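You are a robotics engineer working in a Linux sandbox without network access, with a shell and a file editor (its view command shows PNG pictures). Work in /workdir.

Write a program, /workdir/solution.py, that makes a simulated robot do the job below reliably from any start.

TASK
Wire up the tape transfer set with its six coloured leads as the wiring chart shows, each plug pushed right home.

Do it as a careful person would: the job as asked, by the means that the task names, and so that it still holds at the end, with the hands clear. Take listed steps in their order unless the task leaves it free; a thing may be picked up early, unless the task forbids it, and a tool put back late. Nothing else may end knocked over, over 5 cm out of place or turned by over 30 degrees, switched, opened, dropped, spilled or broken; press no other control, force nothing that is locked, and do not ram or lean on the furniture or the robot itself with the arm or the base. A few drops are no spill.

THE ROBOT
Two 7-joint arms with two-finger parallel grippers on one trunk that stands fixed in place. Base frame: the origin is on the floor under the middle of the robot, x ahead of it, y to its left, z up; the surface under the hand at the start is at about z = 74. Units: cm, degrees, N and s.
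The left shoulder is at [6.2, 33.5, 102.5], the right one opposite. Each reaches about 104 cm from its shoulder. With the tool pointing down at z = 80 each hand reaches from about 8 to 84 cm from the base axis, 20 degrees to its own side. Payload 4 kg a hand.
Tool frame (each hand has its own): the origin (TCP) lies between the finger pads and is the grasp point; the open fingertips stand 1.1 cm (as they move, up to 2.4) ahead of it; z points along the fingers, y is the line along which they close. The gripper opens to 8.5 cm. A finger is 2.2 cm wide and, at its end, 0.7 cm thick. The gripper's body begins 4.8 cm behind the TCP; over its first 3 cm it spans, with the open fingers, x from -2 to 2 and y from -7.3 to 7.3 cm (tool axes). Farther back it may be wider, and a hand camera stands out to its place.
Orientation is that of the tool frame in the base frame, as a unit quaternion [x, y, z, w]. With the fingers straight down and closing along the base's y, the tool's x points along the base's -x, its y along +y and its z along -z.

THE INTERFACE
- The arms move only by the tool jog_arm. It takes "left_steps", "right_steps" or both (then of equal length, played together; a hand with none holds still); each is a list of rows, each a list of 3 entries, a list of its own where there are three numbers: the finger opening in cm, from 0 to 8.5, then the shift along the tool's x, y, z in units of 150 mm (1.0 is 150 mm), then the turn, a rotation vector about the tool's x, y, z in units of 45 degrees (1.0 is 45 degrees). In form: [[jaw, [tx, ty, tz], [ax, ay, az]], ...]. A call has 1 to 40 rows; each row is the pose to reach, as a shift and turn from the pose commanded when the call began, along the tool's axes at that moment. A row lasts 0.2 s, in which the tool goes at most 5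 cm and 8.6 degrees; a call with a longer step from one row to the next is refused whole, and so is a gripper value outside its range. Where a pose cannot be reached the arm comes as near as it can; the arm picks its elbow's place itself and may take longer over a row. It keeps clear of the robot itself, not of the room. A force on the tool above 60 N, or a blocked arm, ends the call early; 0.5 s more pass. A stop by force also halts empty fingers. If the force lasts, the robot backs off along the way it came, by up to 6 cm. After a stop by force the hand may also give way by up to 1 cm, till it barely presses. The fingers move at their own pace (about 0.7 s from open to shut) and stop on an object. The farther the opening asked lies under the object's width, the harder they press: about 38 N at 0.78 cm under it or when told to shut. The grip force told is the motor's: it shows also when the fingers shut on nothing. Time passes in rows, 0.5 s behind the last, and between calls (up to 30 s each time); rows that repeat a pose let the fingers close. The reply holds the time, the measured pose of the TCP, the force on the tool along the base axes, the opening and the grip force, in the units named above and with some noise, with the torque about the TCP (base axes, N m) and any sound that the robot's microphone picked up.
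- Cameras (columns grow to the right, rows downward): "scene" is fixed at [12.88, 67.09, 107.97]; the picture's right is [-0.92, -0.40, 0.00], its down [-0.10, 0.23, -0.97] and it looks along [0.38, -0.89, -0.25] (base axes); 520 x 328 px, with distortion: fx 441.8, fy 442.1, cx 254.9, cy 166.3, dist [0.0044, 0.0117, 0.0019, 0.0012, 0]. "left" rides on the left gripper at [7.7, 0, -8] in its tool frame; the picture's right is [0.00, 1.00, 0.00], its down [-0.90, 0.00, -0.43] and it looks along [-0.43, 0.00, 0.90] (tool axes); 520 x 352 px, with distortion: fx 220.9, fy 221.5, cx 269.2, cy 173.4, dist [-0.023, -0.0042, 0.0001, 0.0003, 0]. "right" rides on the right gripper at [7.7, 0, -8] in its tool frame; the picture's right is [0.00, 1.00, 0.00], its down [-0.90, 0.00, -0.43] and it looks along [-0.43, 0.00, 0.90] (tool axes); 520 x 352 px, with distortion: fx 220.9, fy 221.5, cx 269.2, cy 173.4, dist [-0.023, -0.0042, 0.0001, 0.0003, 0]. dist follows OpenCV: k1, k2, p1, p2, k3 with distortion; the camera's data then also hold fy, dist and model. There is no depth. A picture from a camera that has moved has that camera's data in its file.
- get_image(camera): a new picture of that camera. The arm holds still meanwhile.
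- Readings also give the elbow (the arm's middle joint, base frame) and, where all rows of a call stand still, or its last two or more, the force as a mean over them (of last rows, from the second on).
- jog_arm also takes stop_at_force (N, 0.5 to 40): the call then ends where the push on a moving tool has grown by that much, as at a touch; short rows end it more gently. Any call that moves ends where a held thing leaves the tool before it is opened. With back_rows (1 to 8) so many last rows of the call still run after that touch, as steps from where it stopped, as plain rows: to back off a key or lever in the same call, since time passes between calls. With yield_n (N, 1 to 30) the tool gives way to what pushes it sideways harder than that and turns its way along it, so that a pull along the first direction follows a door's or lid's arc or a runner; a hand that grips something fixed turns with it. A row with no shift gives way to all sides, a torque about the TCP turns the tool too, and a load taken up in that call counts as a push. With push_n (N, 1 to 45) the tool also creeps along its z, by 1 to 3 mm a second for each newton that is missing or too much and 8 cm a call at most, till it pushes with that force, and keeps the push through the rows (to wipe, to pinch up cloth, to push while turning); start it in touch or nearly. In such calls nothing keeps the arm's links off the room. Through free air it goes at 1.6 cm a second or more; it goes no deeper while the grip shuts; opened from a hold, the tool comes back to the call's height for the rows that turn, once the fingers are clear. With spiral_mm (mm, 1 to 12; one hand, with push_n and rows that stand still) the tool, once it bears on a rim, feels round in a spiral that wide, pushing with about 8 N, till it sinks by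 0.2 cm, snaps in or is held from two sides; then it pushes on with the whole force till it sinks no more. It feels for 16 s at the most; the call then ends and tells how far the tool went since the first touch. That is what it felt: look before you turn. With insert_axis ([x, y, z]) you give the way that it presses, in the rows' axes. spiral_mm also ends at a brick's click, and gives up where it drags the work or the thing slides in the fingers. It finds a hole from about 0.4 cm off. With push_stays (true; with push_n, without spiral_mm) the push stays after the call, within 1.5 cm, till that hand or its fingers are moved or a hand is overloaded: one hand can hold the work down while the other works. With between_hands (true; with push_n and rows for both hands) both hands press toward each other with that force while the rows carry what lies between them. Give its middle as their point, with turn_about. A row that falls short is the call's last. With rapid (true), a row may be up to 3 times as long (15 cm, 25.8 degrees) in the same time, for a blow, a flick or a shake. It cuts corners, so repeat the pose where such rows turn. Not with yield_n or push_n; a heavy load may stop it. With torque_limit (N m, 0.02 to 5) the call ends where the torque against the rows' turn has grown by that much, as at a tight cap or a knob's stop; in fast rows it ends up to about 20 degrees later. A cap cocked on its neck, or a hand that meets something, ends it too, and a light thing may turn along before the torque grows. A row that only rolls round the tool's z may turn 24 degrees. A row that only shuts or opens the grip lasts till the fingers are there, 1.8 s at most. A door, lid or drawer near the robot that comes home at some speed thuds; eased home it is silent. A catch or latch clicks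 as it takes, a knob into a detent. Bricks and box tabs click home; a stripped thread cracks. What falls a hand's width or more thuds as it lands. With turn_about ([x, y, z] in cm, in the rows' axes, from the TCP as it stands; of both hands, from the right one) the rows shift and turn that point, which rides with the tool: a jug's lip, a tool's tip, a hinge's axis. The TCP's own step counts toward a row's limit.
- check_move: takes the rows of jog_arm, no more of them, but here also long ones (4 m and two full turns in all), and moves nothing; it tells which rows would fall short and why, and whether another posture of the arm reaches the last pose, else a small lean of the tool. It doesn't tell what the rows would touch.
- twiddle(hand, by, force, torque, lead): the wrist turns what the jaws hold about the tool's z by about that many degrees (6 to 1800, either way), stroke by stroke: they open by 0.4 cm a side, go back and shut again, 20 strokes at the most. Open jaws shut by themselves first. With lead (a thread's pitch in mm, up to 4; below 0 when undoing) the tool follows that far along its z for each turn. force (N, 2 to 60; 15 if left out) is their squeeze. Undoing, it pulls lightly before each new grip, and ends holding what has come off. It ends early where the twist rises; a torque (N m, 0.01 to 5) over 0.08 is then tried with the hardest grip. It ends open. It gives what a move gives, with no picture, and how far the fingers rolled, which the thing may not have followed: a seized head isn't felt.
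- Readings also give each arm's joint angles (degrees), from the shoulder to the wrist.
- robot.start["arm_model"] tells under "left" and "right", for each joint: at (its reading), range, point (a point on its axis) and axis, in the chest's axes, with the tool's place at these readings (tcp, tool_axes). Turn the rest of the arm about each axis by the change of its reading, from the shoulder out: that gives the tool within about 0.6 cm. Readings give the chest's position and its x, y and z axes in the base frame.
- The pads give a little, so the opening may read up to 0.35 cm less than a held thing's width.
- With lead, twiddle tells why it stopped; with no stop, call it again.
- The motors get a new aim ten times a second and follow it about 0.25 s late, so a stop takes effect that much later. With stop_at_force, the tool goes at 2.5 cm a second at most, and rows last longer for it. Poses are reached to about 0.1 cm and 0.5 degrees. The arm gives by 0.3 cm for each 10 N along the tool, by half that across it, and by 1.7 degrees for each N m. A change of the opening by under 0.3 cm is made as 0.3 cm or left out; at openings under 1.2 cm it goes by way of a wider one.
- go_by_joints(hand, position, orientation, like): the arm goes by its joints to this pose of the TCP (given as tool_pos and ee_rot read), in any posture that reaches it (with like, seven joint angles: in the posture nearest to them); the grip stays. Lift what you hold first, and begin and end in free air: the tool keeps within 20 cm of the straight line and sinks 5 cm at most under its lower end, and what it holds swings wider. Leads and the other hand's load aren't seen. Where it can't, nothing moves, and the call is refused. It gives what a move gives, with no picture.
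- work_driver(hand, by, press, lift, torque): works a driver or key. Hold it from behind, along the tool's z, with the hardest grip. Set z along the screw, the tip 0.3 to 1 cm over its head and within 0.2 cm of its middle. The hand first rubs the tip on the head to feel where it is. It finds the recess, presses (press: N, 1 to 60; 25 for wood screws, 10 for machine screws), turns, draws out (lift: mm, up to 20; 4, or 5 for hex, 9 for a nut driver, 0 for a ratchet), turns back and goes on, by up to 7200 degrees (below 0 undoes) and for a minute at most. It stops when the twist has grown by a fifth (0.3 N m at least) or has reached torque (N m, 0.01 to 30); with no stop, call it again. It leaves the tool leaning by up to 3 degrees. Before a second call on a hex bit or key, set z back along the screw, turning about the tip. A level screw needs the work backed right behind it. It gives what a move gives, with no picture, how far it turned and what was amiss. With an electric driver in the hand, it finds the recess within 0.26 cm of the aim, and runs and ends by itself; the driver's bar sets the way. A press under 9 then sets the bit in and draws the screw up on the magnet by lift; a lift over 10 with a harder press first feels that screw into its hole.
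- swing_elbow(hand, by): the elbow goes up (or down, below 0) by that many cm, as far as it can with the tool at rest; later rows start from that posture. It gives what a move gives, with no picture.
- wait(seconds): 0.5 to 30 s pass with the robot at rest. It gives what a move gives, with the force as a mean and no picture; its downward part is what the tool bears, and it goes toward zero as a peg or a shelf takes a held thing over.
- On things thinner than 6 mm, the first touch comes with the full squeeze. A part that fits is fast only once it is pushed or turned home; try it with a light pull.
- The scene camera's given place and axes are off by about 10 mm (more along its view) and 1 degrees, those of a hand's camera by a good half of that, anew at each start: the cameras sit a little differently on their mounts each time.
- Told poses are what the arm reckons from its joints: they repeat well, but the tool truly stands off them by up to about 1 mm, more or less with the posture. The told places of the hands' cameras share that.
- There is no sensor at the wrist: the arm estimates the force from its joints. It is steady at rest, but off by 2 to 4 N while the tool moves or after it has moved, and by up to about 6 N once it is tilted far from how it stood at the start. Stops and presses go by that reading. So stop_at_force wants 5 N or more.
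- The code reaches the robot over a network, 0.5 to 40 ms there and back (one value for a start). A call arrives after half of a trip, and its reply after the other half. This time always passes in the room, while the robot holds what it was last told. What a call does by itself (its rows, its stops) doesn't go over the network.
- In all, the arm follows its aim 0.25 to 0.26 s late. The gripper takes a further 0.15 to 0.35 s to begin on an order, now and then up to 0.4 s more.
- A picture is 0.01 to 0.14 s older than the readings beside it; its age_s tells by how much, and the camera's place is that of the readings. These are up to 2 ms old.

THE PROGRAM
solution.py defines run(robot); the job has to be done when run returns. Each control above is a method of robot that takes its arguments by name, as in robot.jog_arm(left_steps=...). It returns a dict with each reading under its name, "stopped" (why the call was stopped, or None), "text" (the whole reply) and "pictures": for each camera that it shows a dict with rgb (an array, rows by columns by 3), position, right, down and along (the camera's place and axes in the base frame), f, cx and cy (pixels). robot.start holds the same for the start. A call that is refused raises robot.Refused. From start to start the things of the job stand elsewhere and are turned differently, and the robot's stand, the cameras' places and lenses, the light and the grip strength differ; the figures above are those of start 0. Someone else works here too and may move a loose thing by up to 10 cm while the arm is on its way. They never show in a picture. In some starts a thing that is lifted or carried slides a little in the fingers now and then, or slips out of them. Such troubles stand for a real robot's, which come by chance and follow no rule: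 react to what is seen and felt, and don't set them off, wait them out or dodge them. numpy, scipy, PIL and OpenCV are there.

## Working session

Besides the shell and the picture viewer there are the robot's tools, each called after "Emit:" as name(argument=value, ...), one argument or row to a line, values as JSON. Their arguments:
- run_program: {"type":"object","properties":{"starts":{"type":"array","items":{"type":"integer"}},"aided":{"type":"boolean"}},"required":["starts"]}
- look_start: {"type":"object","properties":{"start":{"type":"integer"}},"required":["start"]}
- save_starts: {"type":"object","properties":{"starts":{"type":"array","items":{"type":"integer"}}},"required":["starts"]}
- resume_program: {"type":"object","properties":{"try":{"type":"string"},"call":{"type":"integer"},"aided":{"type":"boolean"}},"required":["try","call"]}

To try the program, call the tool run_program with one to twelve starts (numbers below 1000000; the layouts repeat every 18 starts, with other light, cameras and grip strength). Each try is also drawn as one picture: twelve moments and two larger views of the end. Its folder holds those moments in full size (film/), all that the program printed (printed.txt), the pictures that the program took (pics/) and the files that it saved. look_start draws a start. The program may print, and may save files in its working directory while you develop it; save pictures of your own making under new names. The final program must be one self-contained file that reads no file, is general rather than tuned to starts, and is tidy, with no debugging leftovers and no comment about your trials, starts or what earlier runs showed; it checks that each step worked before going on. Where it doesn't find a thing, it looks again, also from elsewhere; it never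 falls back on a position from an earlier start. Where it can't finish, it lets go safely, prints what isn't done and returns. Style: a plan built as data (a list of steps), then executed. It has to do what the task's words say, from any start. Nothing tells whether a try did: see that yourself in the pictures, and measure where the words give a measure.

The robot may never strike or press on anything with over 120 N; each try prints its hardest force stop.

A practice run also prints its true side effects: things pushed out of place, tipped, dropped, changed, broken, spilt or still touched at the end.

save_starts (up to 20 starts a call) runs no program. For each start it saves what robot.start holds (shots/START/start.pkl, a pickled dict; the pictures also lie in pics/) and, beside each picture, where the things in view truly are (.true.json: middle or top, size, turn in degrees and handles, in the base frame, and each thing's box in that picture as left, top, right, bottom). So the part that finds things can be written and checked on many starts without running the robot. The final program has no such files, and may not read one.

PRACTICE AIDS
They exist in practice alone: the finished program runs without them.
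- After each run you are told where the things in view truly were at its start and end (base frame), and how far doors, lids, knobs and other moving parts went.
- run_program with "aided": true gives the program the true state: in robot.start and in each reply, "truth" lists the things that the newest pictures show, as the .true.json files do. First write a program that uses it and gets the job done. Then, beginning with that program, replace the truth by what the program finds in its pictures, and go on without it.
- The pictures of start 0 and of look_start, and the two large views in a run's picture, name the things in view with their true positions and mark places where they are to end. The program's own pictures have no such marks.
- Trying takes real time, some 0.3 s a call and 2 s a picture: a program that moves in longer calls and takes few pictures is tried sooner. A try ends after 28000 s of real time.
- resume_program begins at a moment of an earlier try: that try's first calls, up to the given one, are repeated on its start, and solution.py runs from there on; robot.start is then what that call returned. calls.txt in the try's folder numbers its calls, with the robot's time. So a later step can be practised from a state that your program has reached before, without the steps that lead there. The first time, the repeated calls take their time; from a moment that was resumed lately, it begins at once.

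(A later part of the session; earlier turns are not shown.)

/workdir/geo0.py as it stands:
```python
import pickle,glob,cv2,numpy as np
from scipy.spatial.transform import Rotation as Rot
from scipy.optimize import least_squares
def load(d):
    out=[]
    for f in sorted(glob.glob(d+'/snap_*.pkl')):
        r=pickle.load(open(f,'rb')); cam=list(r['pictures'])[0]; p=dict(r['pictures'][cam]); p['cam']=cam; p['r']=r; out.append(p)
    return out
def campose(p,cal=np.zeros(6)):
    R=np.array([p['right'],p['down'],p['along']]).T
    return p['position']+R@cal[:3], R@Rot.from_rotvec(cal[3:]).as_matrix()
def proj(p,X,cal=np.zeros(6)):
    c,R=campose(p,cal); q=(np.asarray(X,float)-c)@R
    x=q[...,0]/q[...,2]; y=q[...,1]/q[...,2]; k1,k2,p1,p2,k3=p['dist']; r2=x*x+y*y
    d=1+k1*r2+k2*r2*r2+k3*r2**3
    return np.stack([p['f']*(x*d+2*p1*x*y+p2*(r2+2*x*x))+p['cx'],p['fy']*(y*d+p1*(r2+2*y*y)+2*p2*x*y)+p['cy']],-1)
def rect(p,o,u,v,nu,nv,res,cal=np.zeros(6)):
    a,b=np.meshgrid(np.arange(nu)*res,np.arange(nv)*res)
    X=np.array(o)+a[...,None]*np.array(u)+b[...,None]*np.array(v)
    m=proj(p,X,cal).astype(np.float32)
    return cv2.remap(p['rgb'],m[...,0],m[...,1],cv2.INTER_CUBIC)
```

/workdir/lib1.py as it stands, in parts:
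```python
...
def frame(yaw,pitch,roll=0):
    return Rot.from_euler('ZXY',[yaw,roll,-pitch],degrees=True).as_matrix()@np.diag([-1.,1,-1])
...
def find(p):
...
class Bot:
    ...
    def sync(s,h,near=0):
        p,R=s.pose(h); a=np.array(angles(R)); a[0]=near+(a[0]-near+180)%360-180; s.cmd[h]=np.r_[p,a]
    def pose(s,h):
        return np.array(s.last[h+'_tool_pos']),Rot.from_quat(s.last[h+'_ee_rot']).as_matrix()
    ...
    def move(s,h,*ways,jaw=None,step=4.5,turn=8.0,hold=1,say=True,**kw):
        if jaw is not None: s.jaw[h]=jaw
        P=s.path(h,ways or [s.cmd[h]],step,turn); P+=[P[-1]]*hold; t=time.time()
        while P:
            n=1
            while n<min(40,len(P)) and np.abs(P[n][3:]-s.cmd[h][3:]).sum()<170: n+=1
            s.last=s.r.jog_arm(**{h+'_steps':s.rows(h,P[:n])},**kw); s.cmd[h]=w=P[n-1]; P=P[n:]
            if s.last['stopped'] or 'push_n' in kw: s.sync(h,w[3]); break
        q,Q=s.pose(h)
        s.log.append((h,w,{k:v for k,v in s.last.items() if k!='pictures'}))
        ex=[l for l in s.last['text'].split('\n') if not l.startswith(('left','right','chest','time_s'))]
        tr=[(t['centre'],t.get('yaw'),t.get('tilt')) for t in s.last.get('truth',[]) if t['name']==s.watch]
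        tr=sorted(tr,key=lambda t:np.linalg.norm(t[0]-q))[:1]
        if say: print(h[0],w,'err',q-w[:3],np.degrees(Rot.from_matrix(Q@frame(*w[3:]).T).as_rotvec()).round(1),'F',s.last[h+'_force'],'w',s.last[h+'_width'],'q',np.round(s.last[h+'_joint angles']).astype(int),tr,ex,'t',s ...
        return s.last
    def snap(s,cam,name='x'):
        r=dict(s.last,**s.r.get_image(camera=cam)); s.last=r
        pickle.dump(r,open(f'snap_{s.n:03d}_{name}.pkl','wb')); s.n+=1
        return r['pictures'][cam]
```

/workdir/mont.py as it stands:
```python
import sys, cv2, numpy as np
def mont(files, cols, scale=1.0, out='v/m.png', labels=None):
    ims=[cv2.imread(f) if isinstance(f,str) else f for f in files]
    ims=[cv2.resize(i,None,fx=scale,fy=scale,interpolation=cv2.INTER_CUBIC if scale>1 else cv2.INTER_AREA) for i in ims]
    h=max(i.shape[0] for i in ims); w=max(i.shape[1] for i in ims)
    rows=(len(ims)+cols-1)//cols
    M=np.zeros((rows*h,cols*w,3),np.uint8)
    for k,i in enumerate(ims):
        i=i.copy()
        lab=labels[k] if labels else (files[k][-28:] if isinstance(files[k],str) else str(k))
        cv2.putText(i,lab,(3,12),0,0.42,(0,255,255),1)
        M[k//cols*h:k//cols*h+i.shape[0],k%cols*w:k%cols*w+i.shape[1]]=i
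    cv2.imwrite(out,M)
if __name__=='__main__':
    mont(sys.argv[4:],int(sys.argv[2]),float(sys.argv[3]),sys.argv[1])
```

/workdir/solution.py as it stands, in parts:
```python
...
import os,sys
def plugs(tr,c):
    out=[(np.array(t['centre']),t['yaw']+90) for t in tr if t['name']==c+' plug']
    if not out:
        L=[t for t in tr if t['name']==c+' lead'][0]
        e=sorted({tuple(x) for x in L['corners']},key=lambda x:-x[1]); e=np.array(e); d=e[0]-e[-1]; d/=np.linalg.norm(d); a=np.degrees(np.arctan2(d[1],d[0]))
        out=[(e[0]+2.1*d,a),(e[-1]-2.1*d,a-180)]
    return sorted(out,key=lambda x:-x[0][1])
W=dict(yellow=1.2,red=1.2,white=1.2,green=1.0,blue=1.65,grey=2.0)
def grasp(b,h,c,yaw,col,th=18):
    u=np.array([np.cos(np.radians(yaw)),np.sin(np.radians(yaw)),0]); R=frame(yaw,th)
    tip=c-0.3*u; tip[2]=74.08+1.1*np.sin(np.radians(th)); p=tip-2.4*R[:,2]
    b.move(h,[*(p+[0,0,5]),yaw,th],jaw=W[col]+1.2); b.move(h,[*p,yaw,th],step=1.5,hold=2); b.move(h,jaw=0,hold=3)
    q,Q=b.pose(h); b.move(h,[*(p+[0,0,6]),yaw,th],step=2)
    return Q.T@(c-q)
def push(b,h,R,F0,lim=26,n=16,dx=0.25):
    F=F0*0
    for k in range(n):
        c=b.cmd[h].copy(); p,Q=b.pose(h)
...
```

View /workdir/v/m.png

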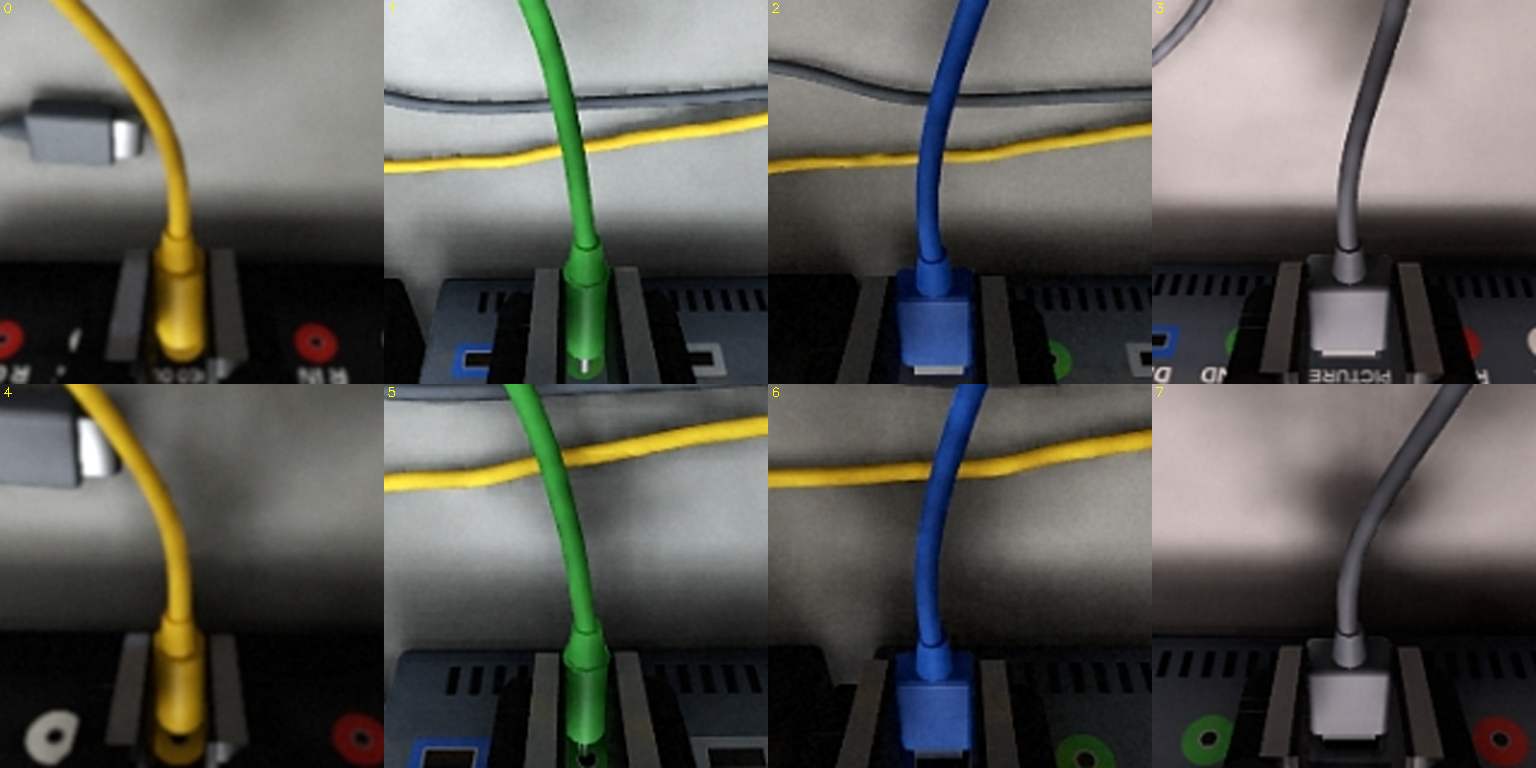

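```bash
cd /workdir; python3 - <<'E'
s=open('lib1.py').read()
s=s.replace("""            if s.last['stopped'] or 'push_n' in kw: s.sync(h,w[3]); break
""","""            q,Q=s.pose(h); far=np.linalg.norm(q-w[:3])>1 and np.linalg.norm(s.last[h+'_force'])<7 or Rot.from_matrix(Q@frame(*w[3:]).T).magnitude()>.1
            s.short=far
            if s.last['stopped'] or 'push_n' in kw or far: s.sync(h,w[3]); break
""")
s+='''
def plugs(tr,c):
    out=[(np.array(t['centre']),t['yaw']+90) for t in tr if t['name']==c+' plug']
    if len(out)<2:
        L=[t for t in tr if t['name']==c+' lead'][0]
        e=sorted({tuple(x) for x in L['corners']},key=lambda x:-x[1]); e=np.array(e); d=e[0]-e[-1]; d/=np.linalg.norm(d); a=np.degrees(np.arctan2(d[1],d[0]))
        out=[(e[0]+2.1*d,a),(e[-1]-2.1*d,a-180)]
    return sorted(out,key=lambda x:-x[0][1])
W=dict(yellow=1.2,red=1.2,white=1.2,green=1.0,blue=1.65,grey=2.0)
def home(b,h,w):
    sg=1 if h=='left' else -1
    az=np.degrees(np.arctan2(w[1]-33*sg,w[0]-6))
    like=[-az*sg,15,0,90,0,75,180-sg*(w[3]-az)]
    b.last=b.r.go_by_joints(hand=h,position=list(w[:3]),orientation=list(Rot.from_matrix(frame(*w[3:])).as_quat()),like=like); b.cmd[h]=np.r_[w,np.zeros(6-len(w))]
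    print('home',h,like,b.last[h+'_joint angles'],b.last['time_s'])
import os,sys
'''
open('lib1.py','w').write(s)
E
cat > e3.py <<'E'
def run(robot):
    sys.stdout=open('out.txt','w')
    b=Bot(robot); st=robot.start
    sc,px,oy,_=max(find(st['pictures'][c]) for c in('left','right')); print(sc,px,oy)
    park=dict(left=[px-8,oy+10,104,20,-20,-15],right=[px-8,oy-54,104,-25,-20,15])
    for h in (('left','right') if b.cmd['left'][1]<oy+10 or True else ()):
        home(b,h,park[h])
    tr=[]
    for h in('left','right'):
        b.snap(h,'park'); tr+=b.last['truth']
    T={}
    for t in st['truth']+tr: T[(t['name'],tuple(np.round(t['centre'])))]=t
    tr=list(T.values()); pickle.dump(tr,open('truth.pkl','wb'))
    for h,sg in(('left',1),('right',-1)):
        y0=oy-6 if sg>0 else oy-42
        for x,z in((px-6,104),(px-2,94),(px-16,92)):
            b.move(h,[x,y0,z,10*sg,-18],jaw=8.5); b.snap(h,'over')
        b.move(h,[px-24,y0,84,10*sg,5]); b.snap(h,'fing')
        for j in(3.5,0): b.move(h,jaw=j,hold=5); b.snap(h,'fing')
        V=[(0,0,25,7,83),(-4,25,10,9,86),(-14,0,25,7,83),(-16,-20,35,10,84),(-28,0,25,7,83)] if sg>0 else [(-50,0,25,8,83),(-44,-25,10,10,86),(-30,0,25,7,83),(-26,20,30,9,84),(-16,0,25,7,83)]
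        for y,yaw,th,d,z in V:
            b.move(h,[px-d,oy+y,z,yaw,th],jaw=8.5); b.snap(h,'sock')
        b.move(h,[px-15,y0,96,60*sg,5],jaw=3)
        for col in('grey','yellow','blue','red','green','white'):
            P=plugs(tr,col); c,yaw=P[0] if sg>0 else P[-1]
            yaw=(yaw-90*sg+180)%360-180+90*sg; th=10
            u=np.array([np.cos(np.radians(yaw)),np.sin(np.radians(yaw)),0]); R=frame(yaw,th)
            tip=c-0.3*u; tip[2]=74.0+1.1*np.sin(np.radians(th)); p=tip-2.4*R[:,2]; d=px-c[0]
            back=max(0,8.5-d)
            b.move(h,[*(p+[-back,0,13]+2*u),yaw,0],jaw=W[col]+1.0)
            if b.short: print('SHORT',col); b.move(h,[px-15,y0,96,60*sg,5]); continue
            b.snap(h,'mid_'+col)
            if d>7.5:
                b.move(h,[*(p+[0,0,3]),yaw,th])
                if b.short: print('SHORT',col); b.move(h,[px-15,y0,96,60*sg,5]); continue
                b.snap(h,'low_'+col)
                b.move(h,[*(p+[0,0,-.3]),yaw,th],step=1,hold=3); print('TOUCH',h,col,c,b.pose(h)[0]-p,b.last[h+'_force'])
                b.move(h,[*(p+[0,0,9]),yaw,th],hold=0)
        b.move(h,[px-15,y0,100,60*sg,0],park[h],jaw=8.5)
    sys.stdout.close(); sys.stdout=sys.__stdout__
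E
cat lib1.py e3.py > solution.py
```

```text
(no output)
```

Emit:
run_program(
  starts=[38,46,48],
  aided=true,
)

```text
start 38: the program ran to its end; ended at 111 s after 112 calls; force stops 0; side effects: none; picture: runs/011_start38/film.png
truly, at the start (base frame, cm): yellow lead middle [52.7, -2.6, 74.3]; yellow plug middle [54.6, 21.5, 74.6], turned -3.0 degrees; yellow plug middle [48.9, -26.4, 74.6], turned 166.0 degrees; white lead middle [32.5, -4.8, 74.3]; white plug middle [34.2, 19.3, 74.6], turned -4.0 degrees; white plug middle [30.5, -28.9, 74.6], turned 176.0 degrees; red lead middle [47.9, 0.1, 74.3]; red plug middle [48.6, 24.3, 74.6], turned -2.0 degrees; red plug middle [47.0, -24.0, 74.6], turned 178.0 degrees; grey lead middle [54.0, -13.8, 74.3]; grey plug middle [55.4, 10.3, 74.7], turned -1.0 degrees; grey plug middle [52.5, -37.8, 74.5], turned 177.0 degrees; green lead middle [39.9, -0.1, 74.2]; green plug middle [40.4, 24.3, 74.5], turned -1.0 degrees; green plug middle [39.4, -24.4, 74.5], turned 179.0 degrees; blue lead middle [43.3, -10.6, 74.2]
truly, at the end (base frame, cm): yellow lead middle [52.7, -2.7, 74.3]; yellow plug middle [54.7, 21.4, 74.6], turned -3.0 degrees; yellow plug middle [49.2, -26.5, 74.6], turned 167.0 degrees; white lead middle [32.5, -4.8, 74.3]; white plug middle [34.2, 19.3, 74.6], turned -4.0 degrees; white plug middle [30.5, -28.9, 74.6], turned 176.0 degrees; red lead middle [47.9, 0.1, 74.3]; red plug middle [48.7, 24.3, 74.6], turned -2.0 degrees; red plug middle [46.7, -24.0, 74.6], turned 176.0 degrees; grey lead middle [54.0, -13.8, 74.3]; grey plug middle [55.4, 10.3, 74.5], turned -2.0 degrees; grey plug middle [52.5, -37.8, 74.5], turned 177.0 degrees; green lead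 middle [39.9, -0.1, 74.2]; green plug middle [40.4, 24.3, 74.5], turned -1.0 degrees; green plug middle [39.4, -24.4, 74.5], turned 179.0 degrees; blue lead middle [43.3, -10.6, 74.2]

start 46: the program ran to its end; ended at 114 s after 112 calls; force stops 0; side effects: none; picture: runs/011_start46/film.png
truly, at the start (base frame, cm): yellow lead middle [57.9, 2.1, 74.3]; yellow plug middle [52.4, 25.6, 74.6], turned 13.0 degrees; yellow plug middle [63.3, -21.5, 74.6], turned -167.0 degrees; white lead middle [37.4, 0.7, 74.3]; white plug middle [35.9, 24.8, 74.6], turned 3.0 degrees; white plug middle [38.7, -23.4, 74.6], turned -177.0 degrees; red lead middle [42.9, 2.7, 74.3]; red plug middle [41.9, 26.8, 74.6], turned 2.0 degrees; red plug middle [43.8, -21.4, 74.6], turned -178.0 degrees; grey lead middle [63.4, -8.4, 74.3]; grey plug middle [64.7, 15.7, 74.5], turned -3.0 degrees; grey plug middle [62.0, -32.4, 74.5], turned 177.0 degrees; green lead middle [53.9, -18.3, 74.3]; green plug middle [48.6, 4.9, 74.5], turned 1.0 degrees; green plug middle [57.3, -41.9, 74.5], turned 173.0 degrees; blue lead middle [51.4, -14.1, 74.2]
truly, at the end (base frame, cm): yellow lead middle [57.9, 2.1, 74.3]; yellow plug middle [52.4, 25.6, 74.6], turned 13.0 degrees; yellow plug middle [63.3, -21.5, 74.6], turned -167.0 degrees; white lead middle [37.4, 0.7, 74.3]; white plug middle [35.9, 24.8, 74.6], turned 3.0 degrees; white plug middle [38.7, -23.4, 74.6], turned -177.0 degrees; red lead middle [42.9, 2.7, 74.3]; red plug middle [41.9, 26.8, 74.6], turned 2.0 degrees; red plug middle [43.8, -21.4, 74.6], turned -178.0 degrees; grey lead middle [63.4, -8.4, 74.3]; grey plug middle [64.7, 15.7, 74.5], turned -3.0 degrees; grey plug middle [62.0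, -32.4, 74.5], turned 177.0 degrees; green lead middle [53.9, -18.3, 74.3]; green plug middle [48.6, 4.9, 74.5], turned 1.0 degrees; green plug middle [57.3, -41.9, 74.5], turned 173.0 degrees; blue lead middle [51.4, -14.1, 74.2]

start 48: the program ran to its end; ended at 116 s after 109 calls; force stops 0; side effects: none; picture: runs/011_start48/film.png
truly, at the start (base frame, cm): yellow lead middle [47.8, 11.4, 74.3]; yellow plug middle [46.7, 35.5, 74.6], turned 2.0 degrees; yellow plug middle [48.6, -12.7, 74.6], turned -178.0 degrees; white lead middle [31.8, 7.0, 74.5]; white plug middle [35.9, 30.3, 74.6], turned -6.0 degrees; white plug middle [19.3, -11.9, 74.7], turned 119.0 degrees; red lead middle [28.3, 13.6, 74.3]; red plug middle [31.6, 37.6, 74.6], turned -8.0 degrees; red plug middle [24.8, -10.3, 74.6], turned 172.0 degrees; grey lead middle [44.0, 3.8, 74.4]; grey plug middle [49.0, 27.4, 74.6], turned -15.0 degrees; grey plug middle [39.1, -19.7, 74.6], turned 167.0 degrees; green lead middle [29.5, -8.9, 74.2]; green plug middle [29.4, 15.3, 74.5], turned -3.0 degrees; green plug middle [32.2, -33.1, 74.5], turned -175.0 degrees; blue lead middle [39.6, -9.6, 74.2]
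truly, at the end (base frame, cm): yellow lead middle [47.8, 11.4, 74.3]; yellow plug middle [46.7, 35.5, 74.6], turned 2.0 degrees; yellow plug middle [48.6, -12.7, 74.6], turned -178.0 degrees; white lead middle [31.8, 7.2, 74.4]; white plug middle [35.6, 30.5, 74.6], turned -3.0 degrees; white plug middle [19.4, -12.2, 74.6], turned 128.0 degrees; red lead middle [28.4, 13.6, 74.3]; red plug middle [31.7, 37.5, 74.6], turned -10.0 degrees; red plug middle [25.7, -10.4, 74.6], turned 173.0 degrees; grey lead middle [44.0, 3.8, 74.4]; grey plug middle [49.0, 27.4, 74.6], turned -15.0 degrees; grey plug middle [39.1, -19.7, 74.6], turned 167.0 degrees; green lead middle [29.5, -8.9, 74.2]; green plug middle [29.4, 15.3, 74.5], turned -3.0 degrees; green plug middle [32.2, -33.1, 74.5], turned -175.0 degrees; blue lead middle [39.6, -9.6, 74.2]
```

```bash
cd /workdir; grep -E 'TOUCH|SHORT|home|stopp' runs/011*/out.txt | cut -c10-170; python3 - <<'E'
from mont import mont
import glob
fs=sorted(glob.glob('/workdir/runs/011_start38/pics/*.png'))
print(len(fs))
mont(fs[:16],4,.75,'v/m.png')
E
```

```text
start38/out.txt:home left [np.float64(6.7098368077569335), 15, 0, 90, 0, 75, np.float64(153.29016319224306)] [-12.6, 28.4, -10.0, 75.7, -14.4, 91.8, 167.5] 2.6
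start38/out.txt:home right [np.float64(-4.037710620977124), 15, 0, 90, 0, 75, np.float64(159.03771062097712)] [-28.5, 30.7, -20.8, 73.7, -8.8, 93.0, 167.6] 4.6
start38/out.txt:TOUCH left blue [42.1 13.5 74.4] [-0.01  0.03  0.01] [-0.7, -0.5, 10.1]
start38/out.txt:TOUCH left red [48.6 24.3 74.6] [0.01 0.03 0.03] [-2.4, 0.4, 9.5]
start38/out.txt:TOUCH left green [40.4 24.3 74.5] [0.06 0.01 0.05] [-1.5, 0.8, 10.7]
start38/out.txt:TOUCH left white [34.2 19.3 74.6] [-0.    0.04  0.01] [-0.3, 1.5, 13.7]
start38/out.txt:TOUCH right yellow [ 48.9 -26.4  74.6] [0.33 0.15 0.09] [4.7, -0.8, 5.7]
start38/out.txt:TOUCH right blue [ 44.5 -34.7  74.4] [ 0.   -0.01 -0.03] [1.5, -0.9, 6.5]
start38/out.txt:TOUCH right red [ 47.  -24.   74.6] [ 0.05 -0.03 -0.  ] [0.0, -0.6, 6.7]
start38/out.txt:TOUCH right green [ 39.4 -24.4  74.5] [ 0.05  0.06 -0.  ] [0.7, -0.3, 7.5]
start38/out.txt:TOUCH right white [ 30.5 -28.9  74.6] [ 0.   -0.04 -0.02] [1.7, -0.6, 8.2]
start46/out.txt:home left [np.float64(6.250339577780479), 15, 0, 90, 0, 75, np.float64(153.7496604222195)] [-18.6, 47.2, -37.9, 48.6, 4.1, 101.1, 151.5] 2.4
start46/out.txt:home right [np.float64(-4.085616779974877), 15, 0, 90, 0, 75, np.float64(159.08561677997488)] [-28.9, 49.9, -43.9, 45.6, 9.8, 104.7, 153.3] 5.0
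start46/out.txt:TOUCH left yellow [52.4 25.6 74.6] [ 0.09 -0.03  0.02] [-2.6, 1.5, 9.6]
start46/out.txt:TOUCH left blue [52.26 10.   74.4 ] [ 0.04 -0.03  0.01] [-2.7, -0.1, 8.4]
start46/out.txt:TOUCH left red [41.9 26.8 74.6] [ 0.05 -0.05  0.01] [-1.5, 0.7, 10.4]
start46/out.txt:TOUCH left green [48.6  4.9 74.5] [0.04 0.02 0.04] [-1.9, 1.2, 8.0]
start46/out.txt:TOUCH left white [35.9 24.8 74.6] [ 0.05 -0.   -0.01] [-0.1, 1.7, 11.4]
start46/out.txt:TOUCH right blue [ 50.94 -38.2   74.4 ] [-0.01 -0.03 -0.03] [-1.8, -2.8, 9.7]
start46/out.txt:TOUCH right red [ 43.8 -21.4  74.6] [ 0.04 -0.01 -0.  ] [-2.8, -1.6, 10.8]
start46/out.txt:TOUCH right green [ 57.3 -41.9  74.5] [ 0.03 -0.03  0.01] [-3.5, -0.6, 8.9]
start46/out.txt:TOUCH right white [ 38.7 -23.4  74.6] [ 0.08  0.03 -0.  ] [-1.2, -2.2, 8.8]
start48/out.txt:home left [np.float64(-7.3647462449826495), 15, 0, 90, 0, 75, np.float64(167.36474624498265)] [-35.6, 25.4, -24.8, 82.8, -6.5, 91.9, 174.9] 2.7
start48/out.txt:home right [np.float64(10.407711312490058), 15, 0, 90, 0, 75, np.float64(144.59228868750995)] [-11.7, 19.2, -7.6, 89.9, -18.0, 85.5, 165.7] 4.7
start48/out.txt:TOUCH left blue [36.59 14.28 74.4 ] [0.03 0.03 0.19] [1.3, 0.4, 15.2]
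start48/out.txt:TOUCH left red [31.6 37.6 74.6] [ 0.06 -0.01  0.02] [1.9, 0.5, 16.8]
start48/out.txt:TOUCH left green [29.4 15.3 74.5] [-0.02  0.02  0.22] [-0.8, 2.2, 20.0]
start48/out.txt:TOUCH left white [35.9 30.3 74.6] [-0.01  0.02 -0.01] [2.4, 2.1, 14.1]
start48/out.txt:TOUCH right grey [ 39.1 -19.7  74.6] [ 0.3  -0.12  0.11] [1.3, -1.6, 12.6]
start48/out.txt:TOUCH right red [ 24.8 -10.3  74.6] [-0.07 -0.03  0.2 ] [0.4, -2.3, 15.6]
start48/out.txt:TOUCH right green [ 32.2 -33.1  74.5] [ 0.03 -0.    0.03] [-0.4, -1.6, 14.2]
start48/out.txt:TOUCH right white [ 19.3 -11.9  74.7] [ 0.01 -0.01  0.03] [-0.5, -0.7, 12.8]
48
```

View /workdir/v/m.png

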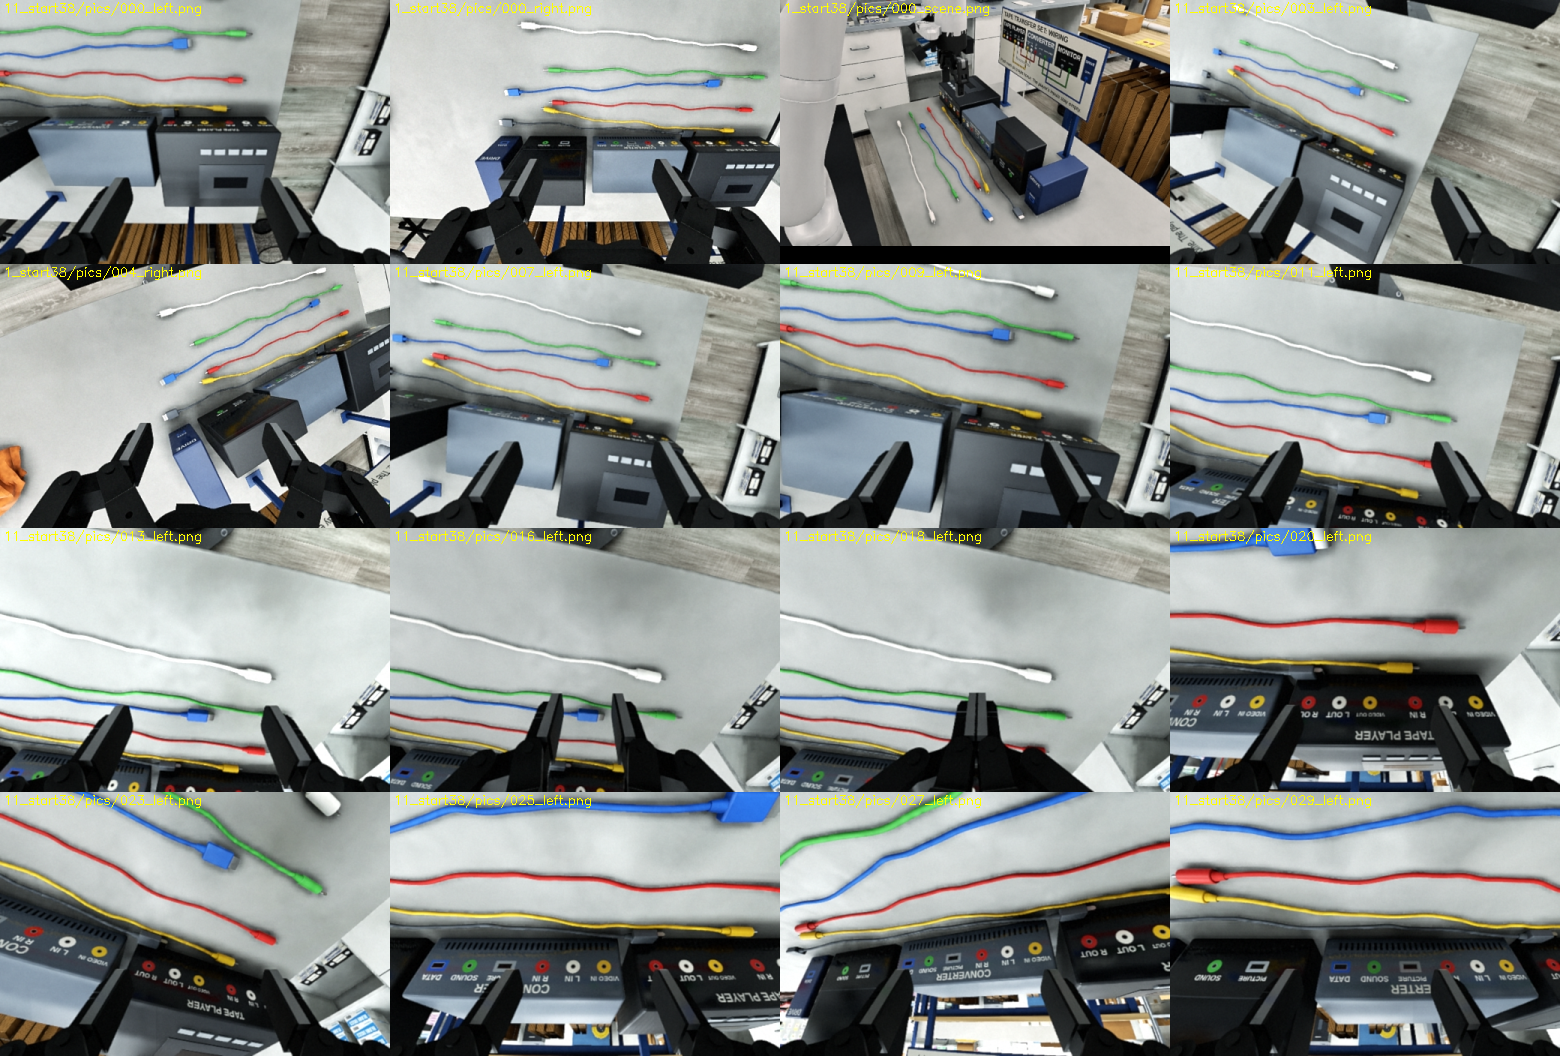

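```bash
cd /workdir; cat > view1.py <<'E'
from geo0 import *
from lib1 import plugs
from mont import mont
import sys
def ld(d):
    out=[]
    for f in sorted(glob.glob(d+'/snap_*.pkl')):
        r=pickle.load(open(f,'rb')); cam=list(r['pictures'])[0]; p=dict(r['pictures'][cam]); p['cam']=cam; p['r']=r; p['name']=f.split('/')[-1][9:-4]; out.append(p)
    return out
if __name__=='__main__':
  ims=[];lab=[]
  for d in sys.argv[2:]:
    tr=pickle.load(open(d+'/truth.pkl','rb'))
    for p in ld(d):
        if p['name'].startswith(sys.argv[1]):
            col=p['name'][4:]; P=plugs(tr,col); c,yaw=P[0] if p['cam']=='left' else P[-1]
            u=np.array([np.cos(np.radians(yaw)),np.sin(np.radians(yaw)),0]); v=np.array([u[1],-u[0],0])
            im=rect(p,c+4.5*u-4*v,v,-u,130,200,1/16.25)
            ims.append(im[...,::-1].copy()); lab.append(col)
  mont(ims,12,1,'v/m.png',lab)
E
python3 view1.py mid runs/011_start*; cp v/m.png v/a.png; python3 view1.py low runs/011_start*; python3 -c "
import cv2,numpy as np
cv2.imwrite('v/m.png',np.vstack([cv2.imread('v/a.png'),cv2.imread('v/m.png')]))"
```

```text
(no output)
```

View /workdir/v/m.png

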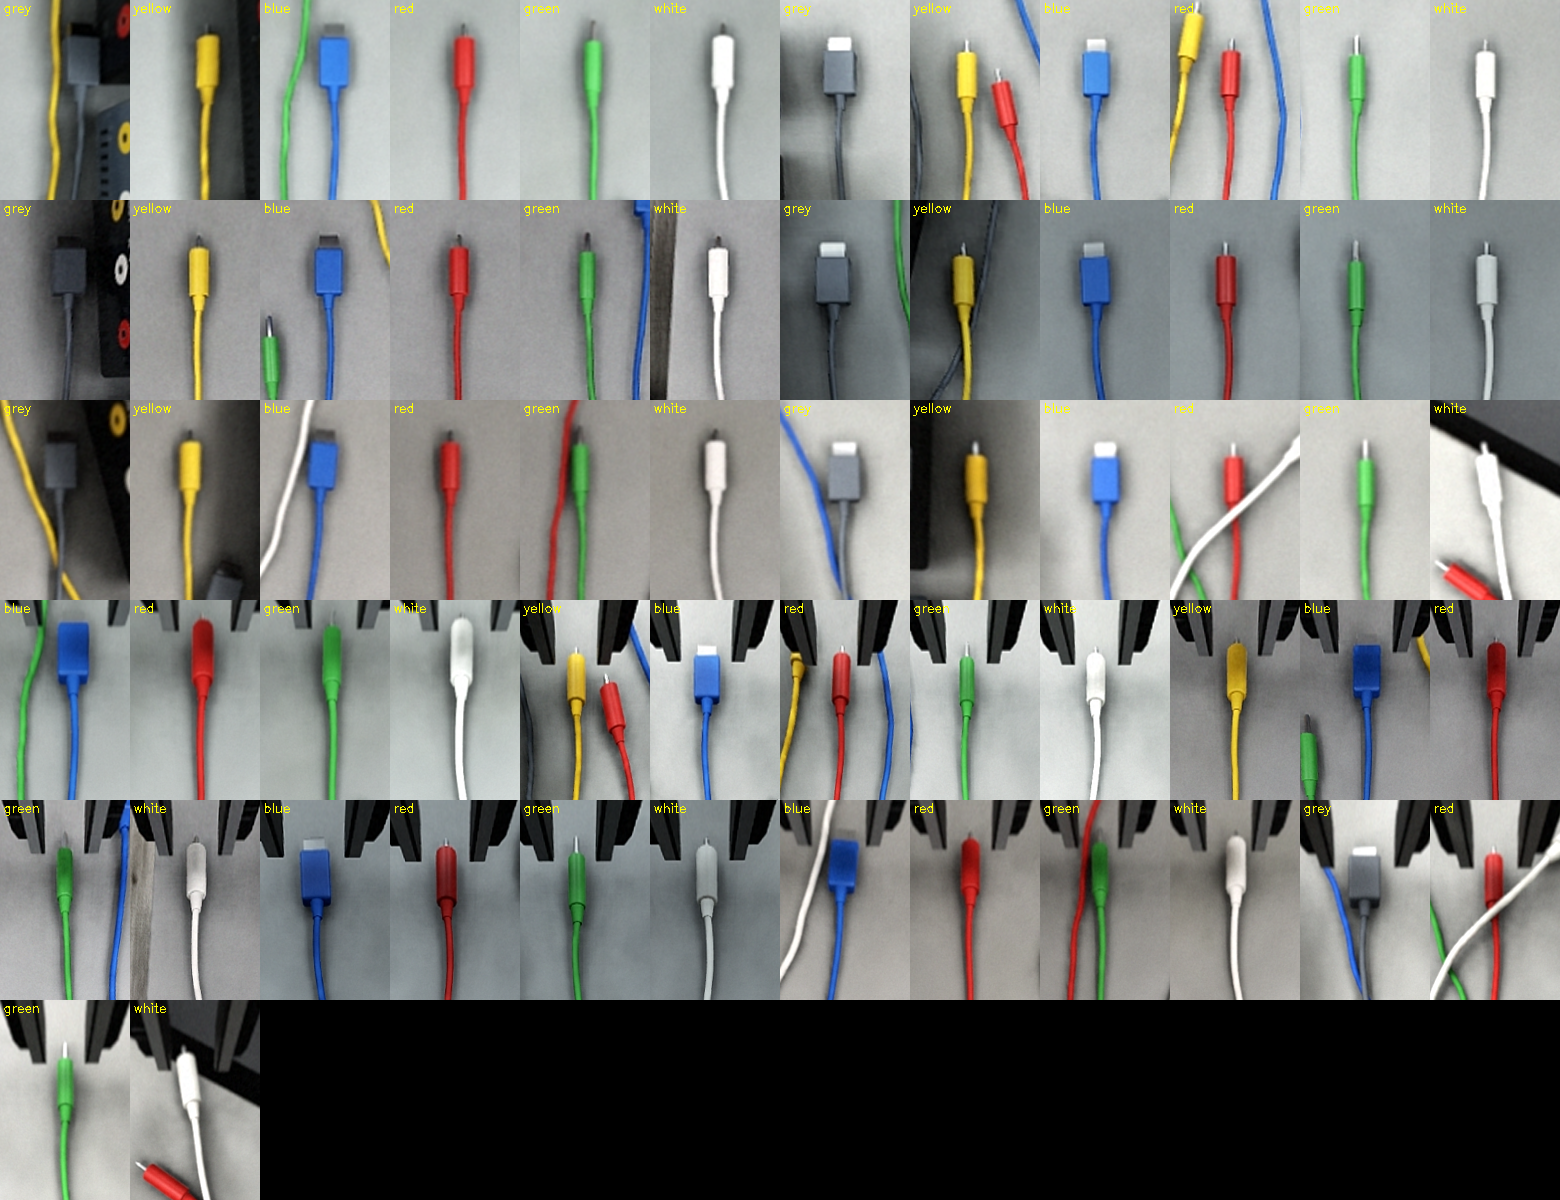

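```bash
cd /workdir; python3 - <<'E'
from view1 import *
ims=[]
for d in sorted(glob.glob('runs/011_start*')):
    for p in ld(d):
        if p['name']=='fing':
            h=p['cam']; R=Rot.from_quat(p['r'][h+'_ee_rot']).as_matrix(); t=np.array(p['r'][h+'_tool_pos'])
            w=p['r'][h+'_width']
            if w>5: continue
            im=rect(p,t+R@[1.1,-3.2,4],R[:,1],-R[:,2],256,240,1/40)
            cv2.line(im,(128,0),(128,30),(255,0,0),1); cv2.line(im,(0,64),(30,64),(255,0,0),1)
            ims.append(im[...,::-1].copy())
mont(ims,6,1,'v/m.png')
E
```

```text
(no output)
```

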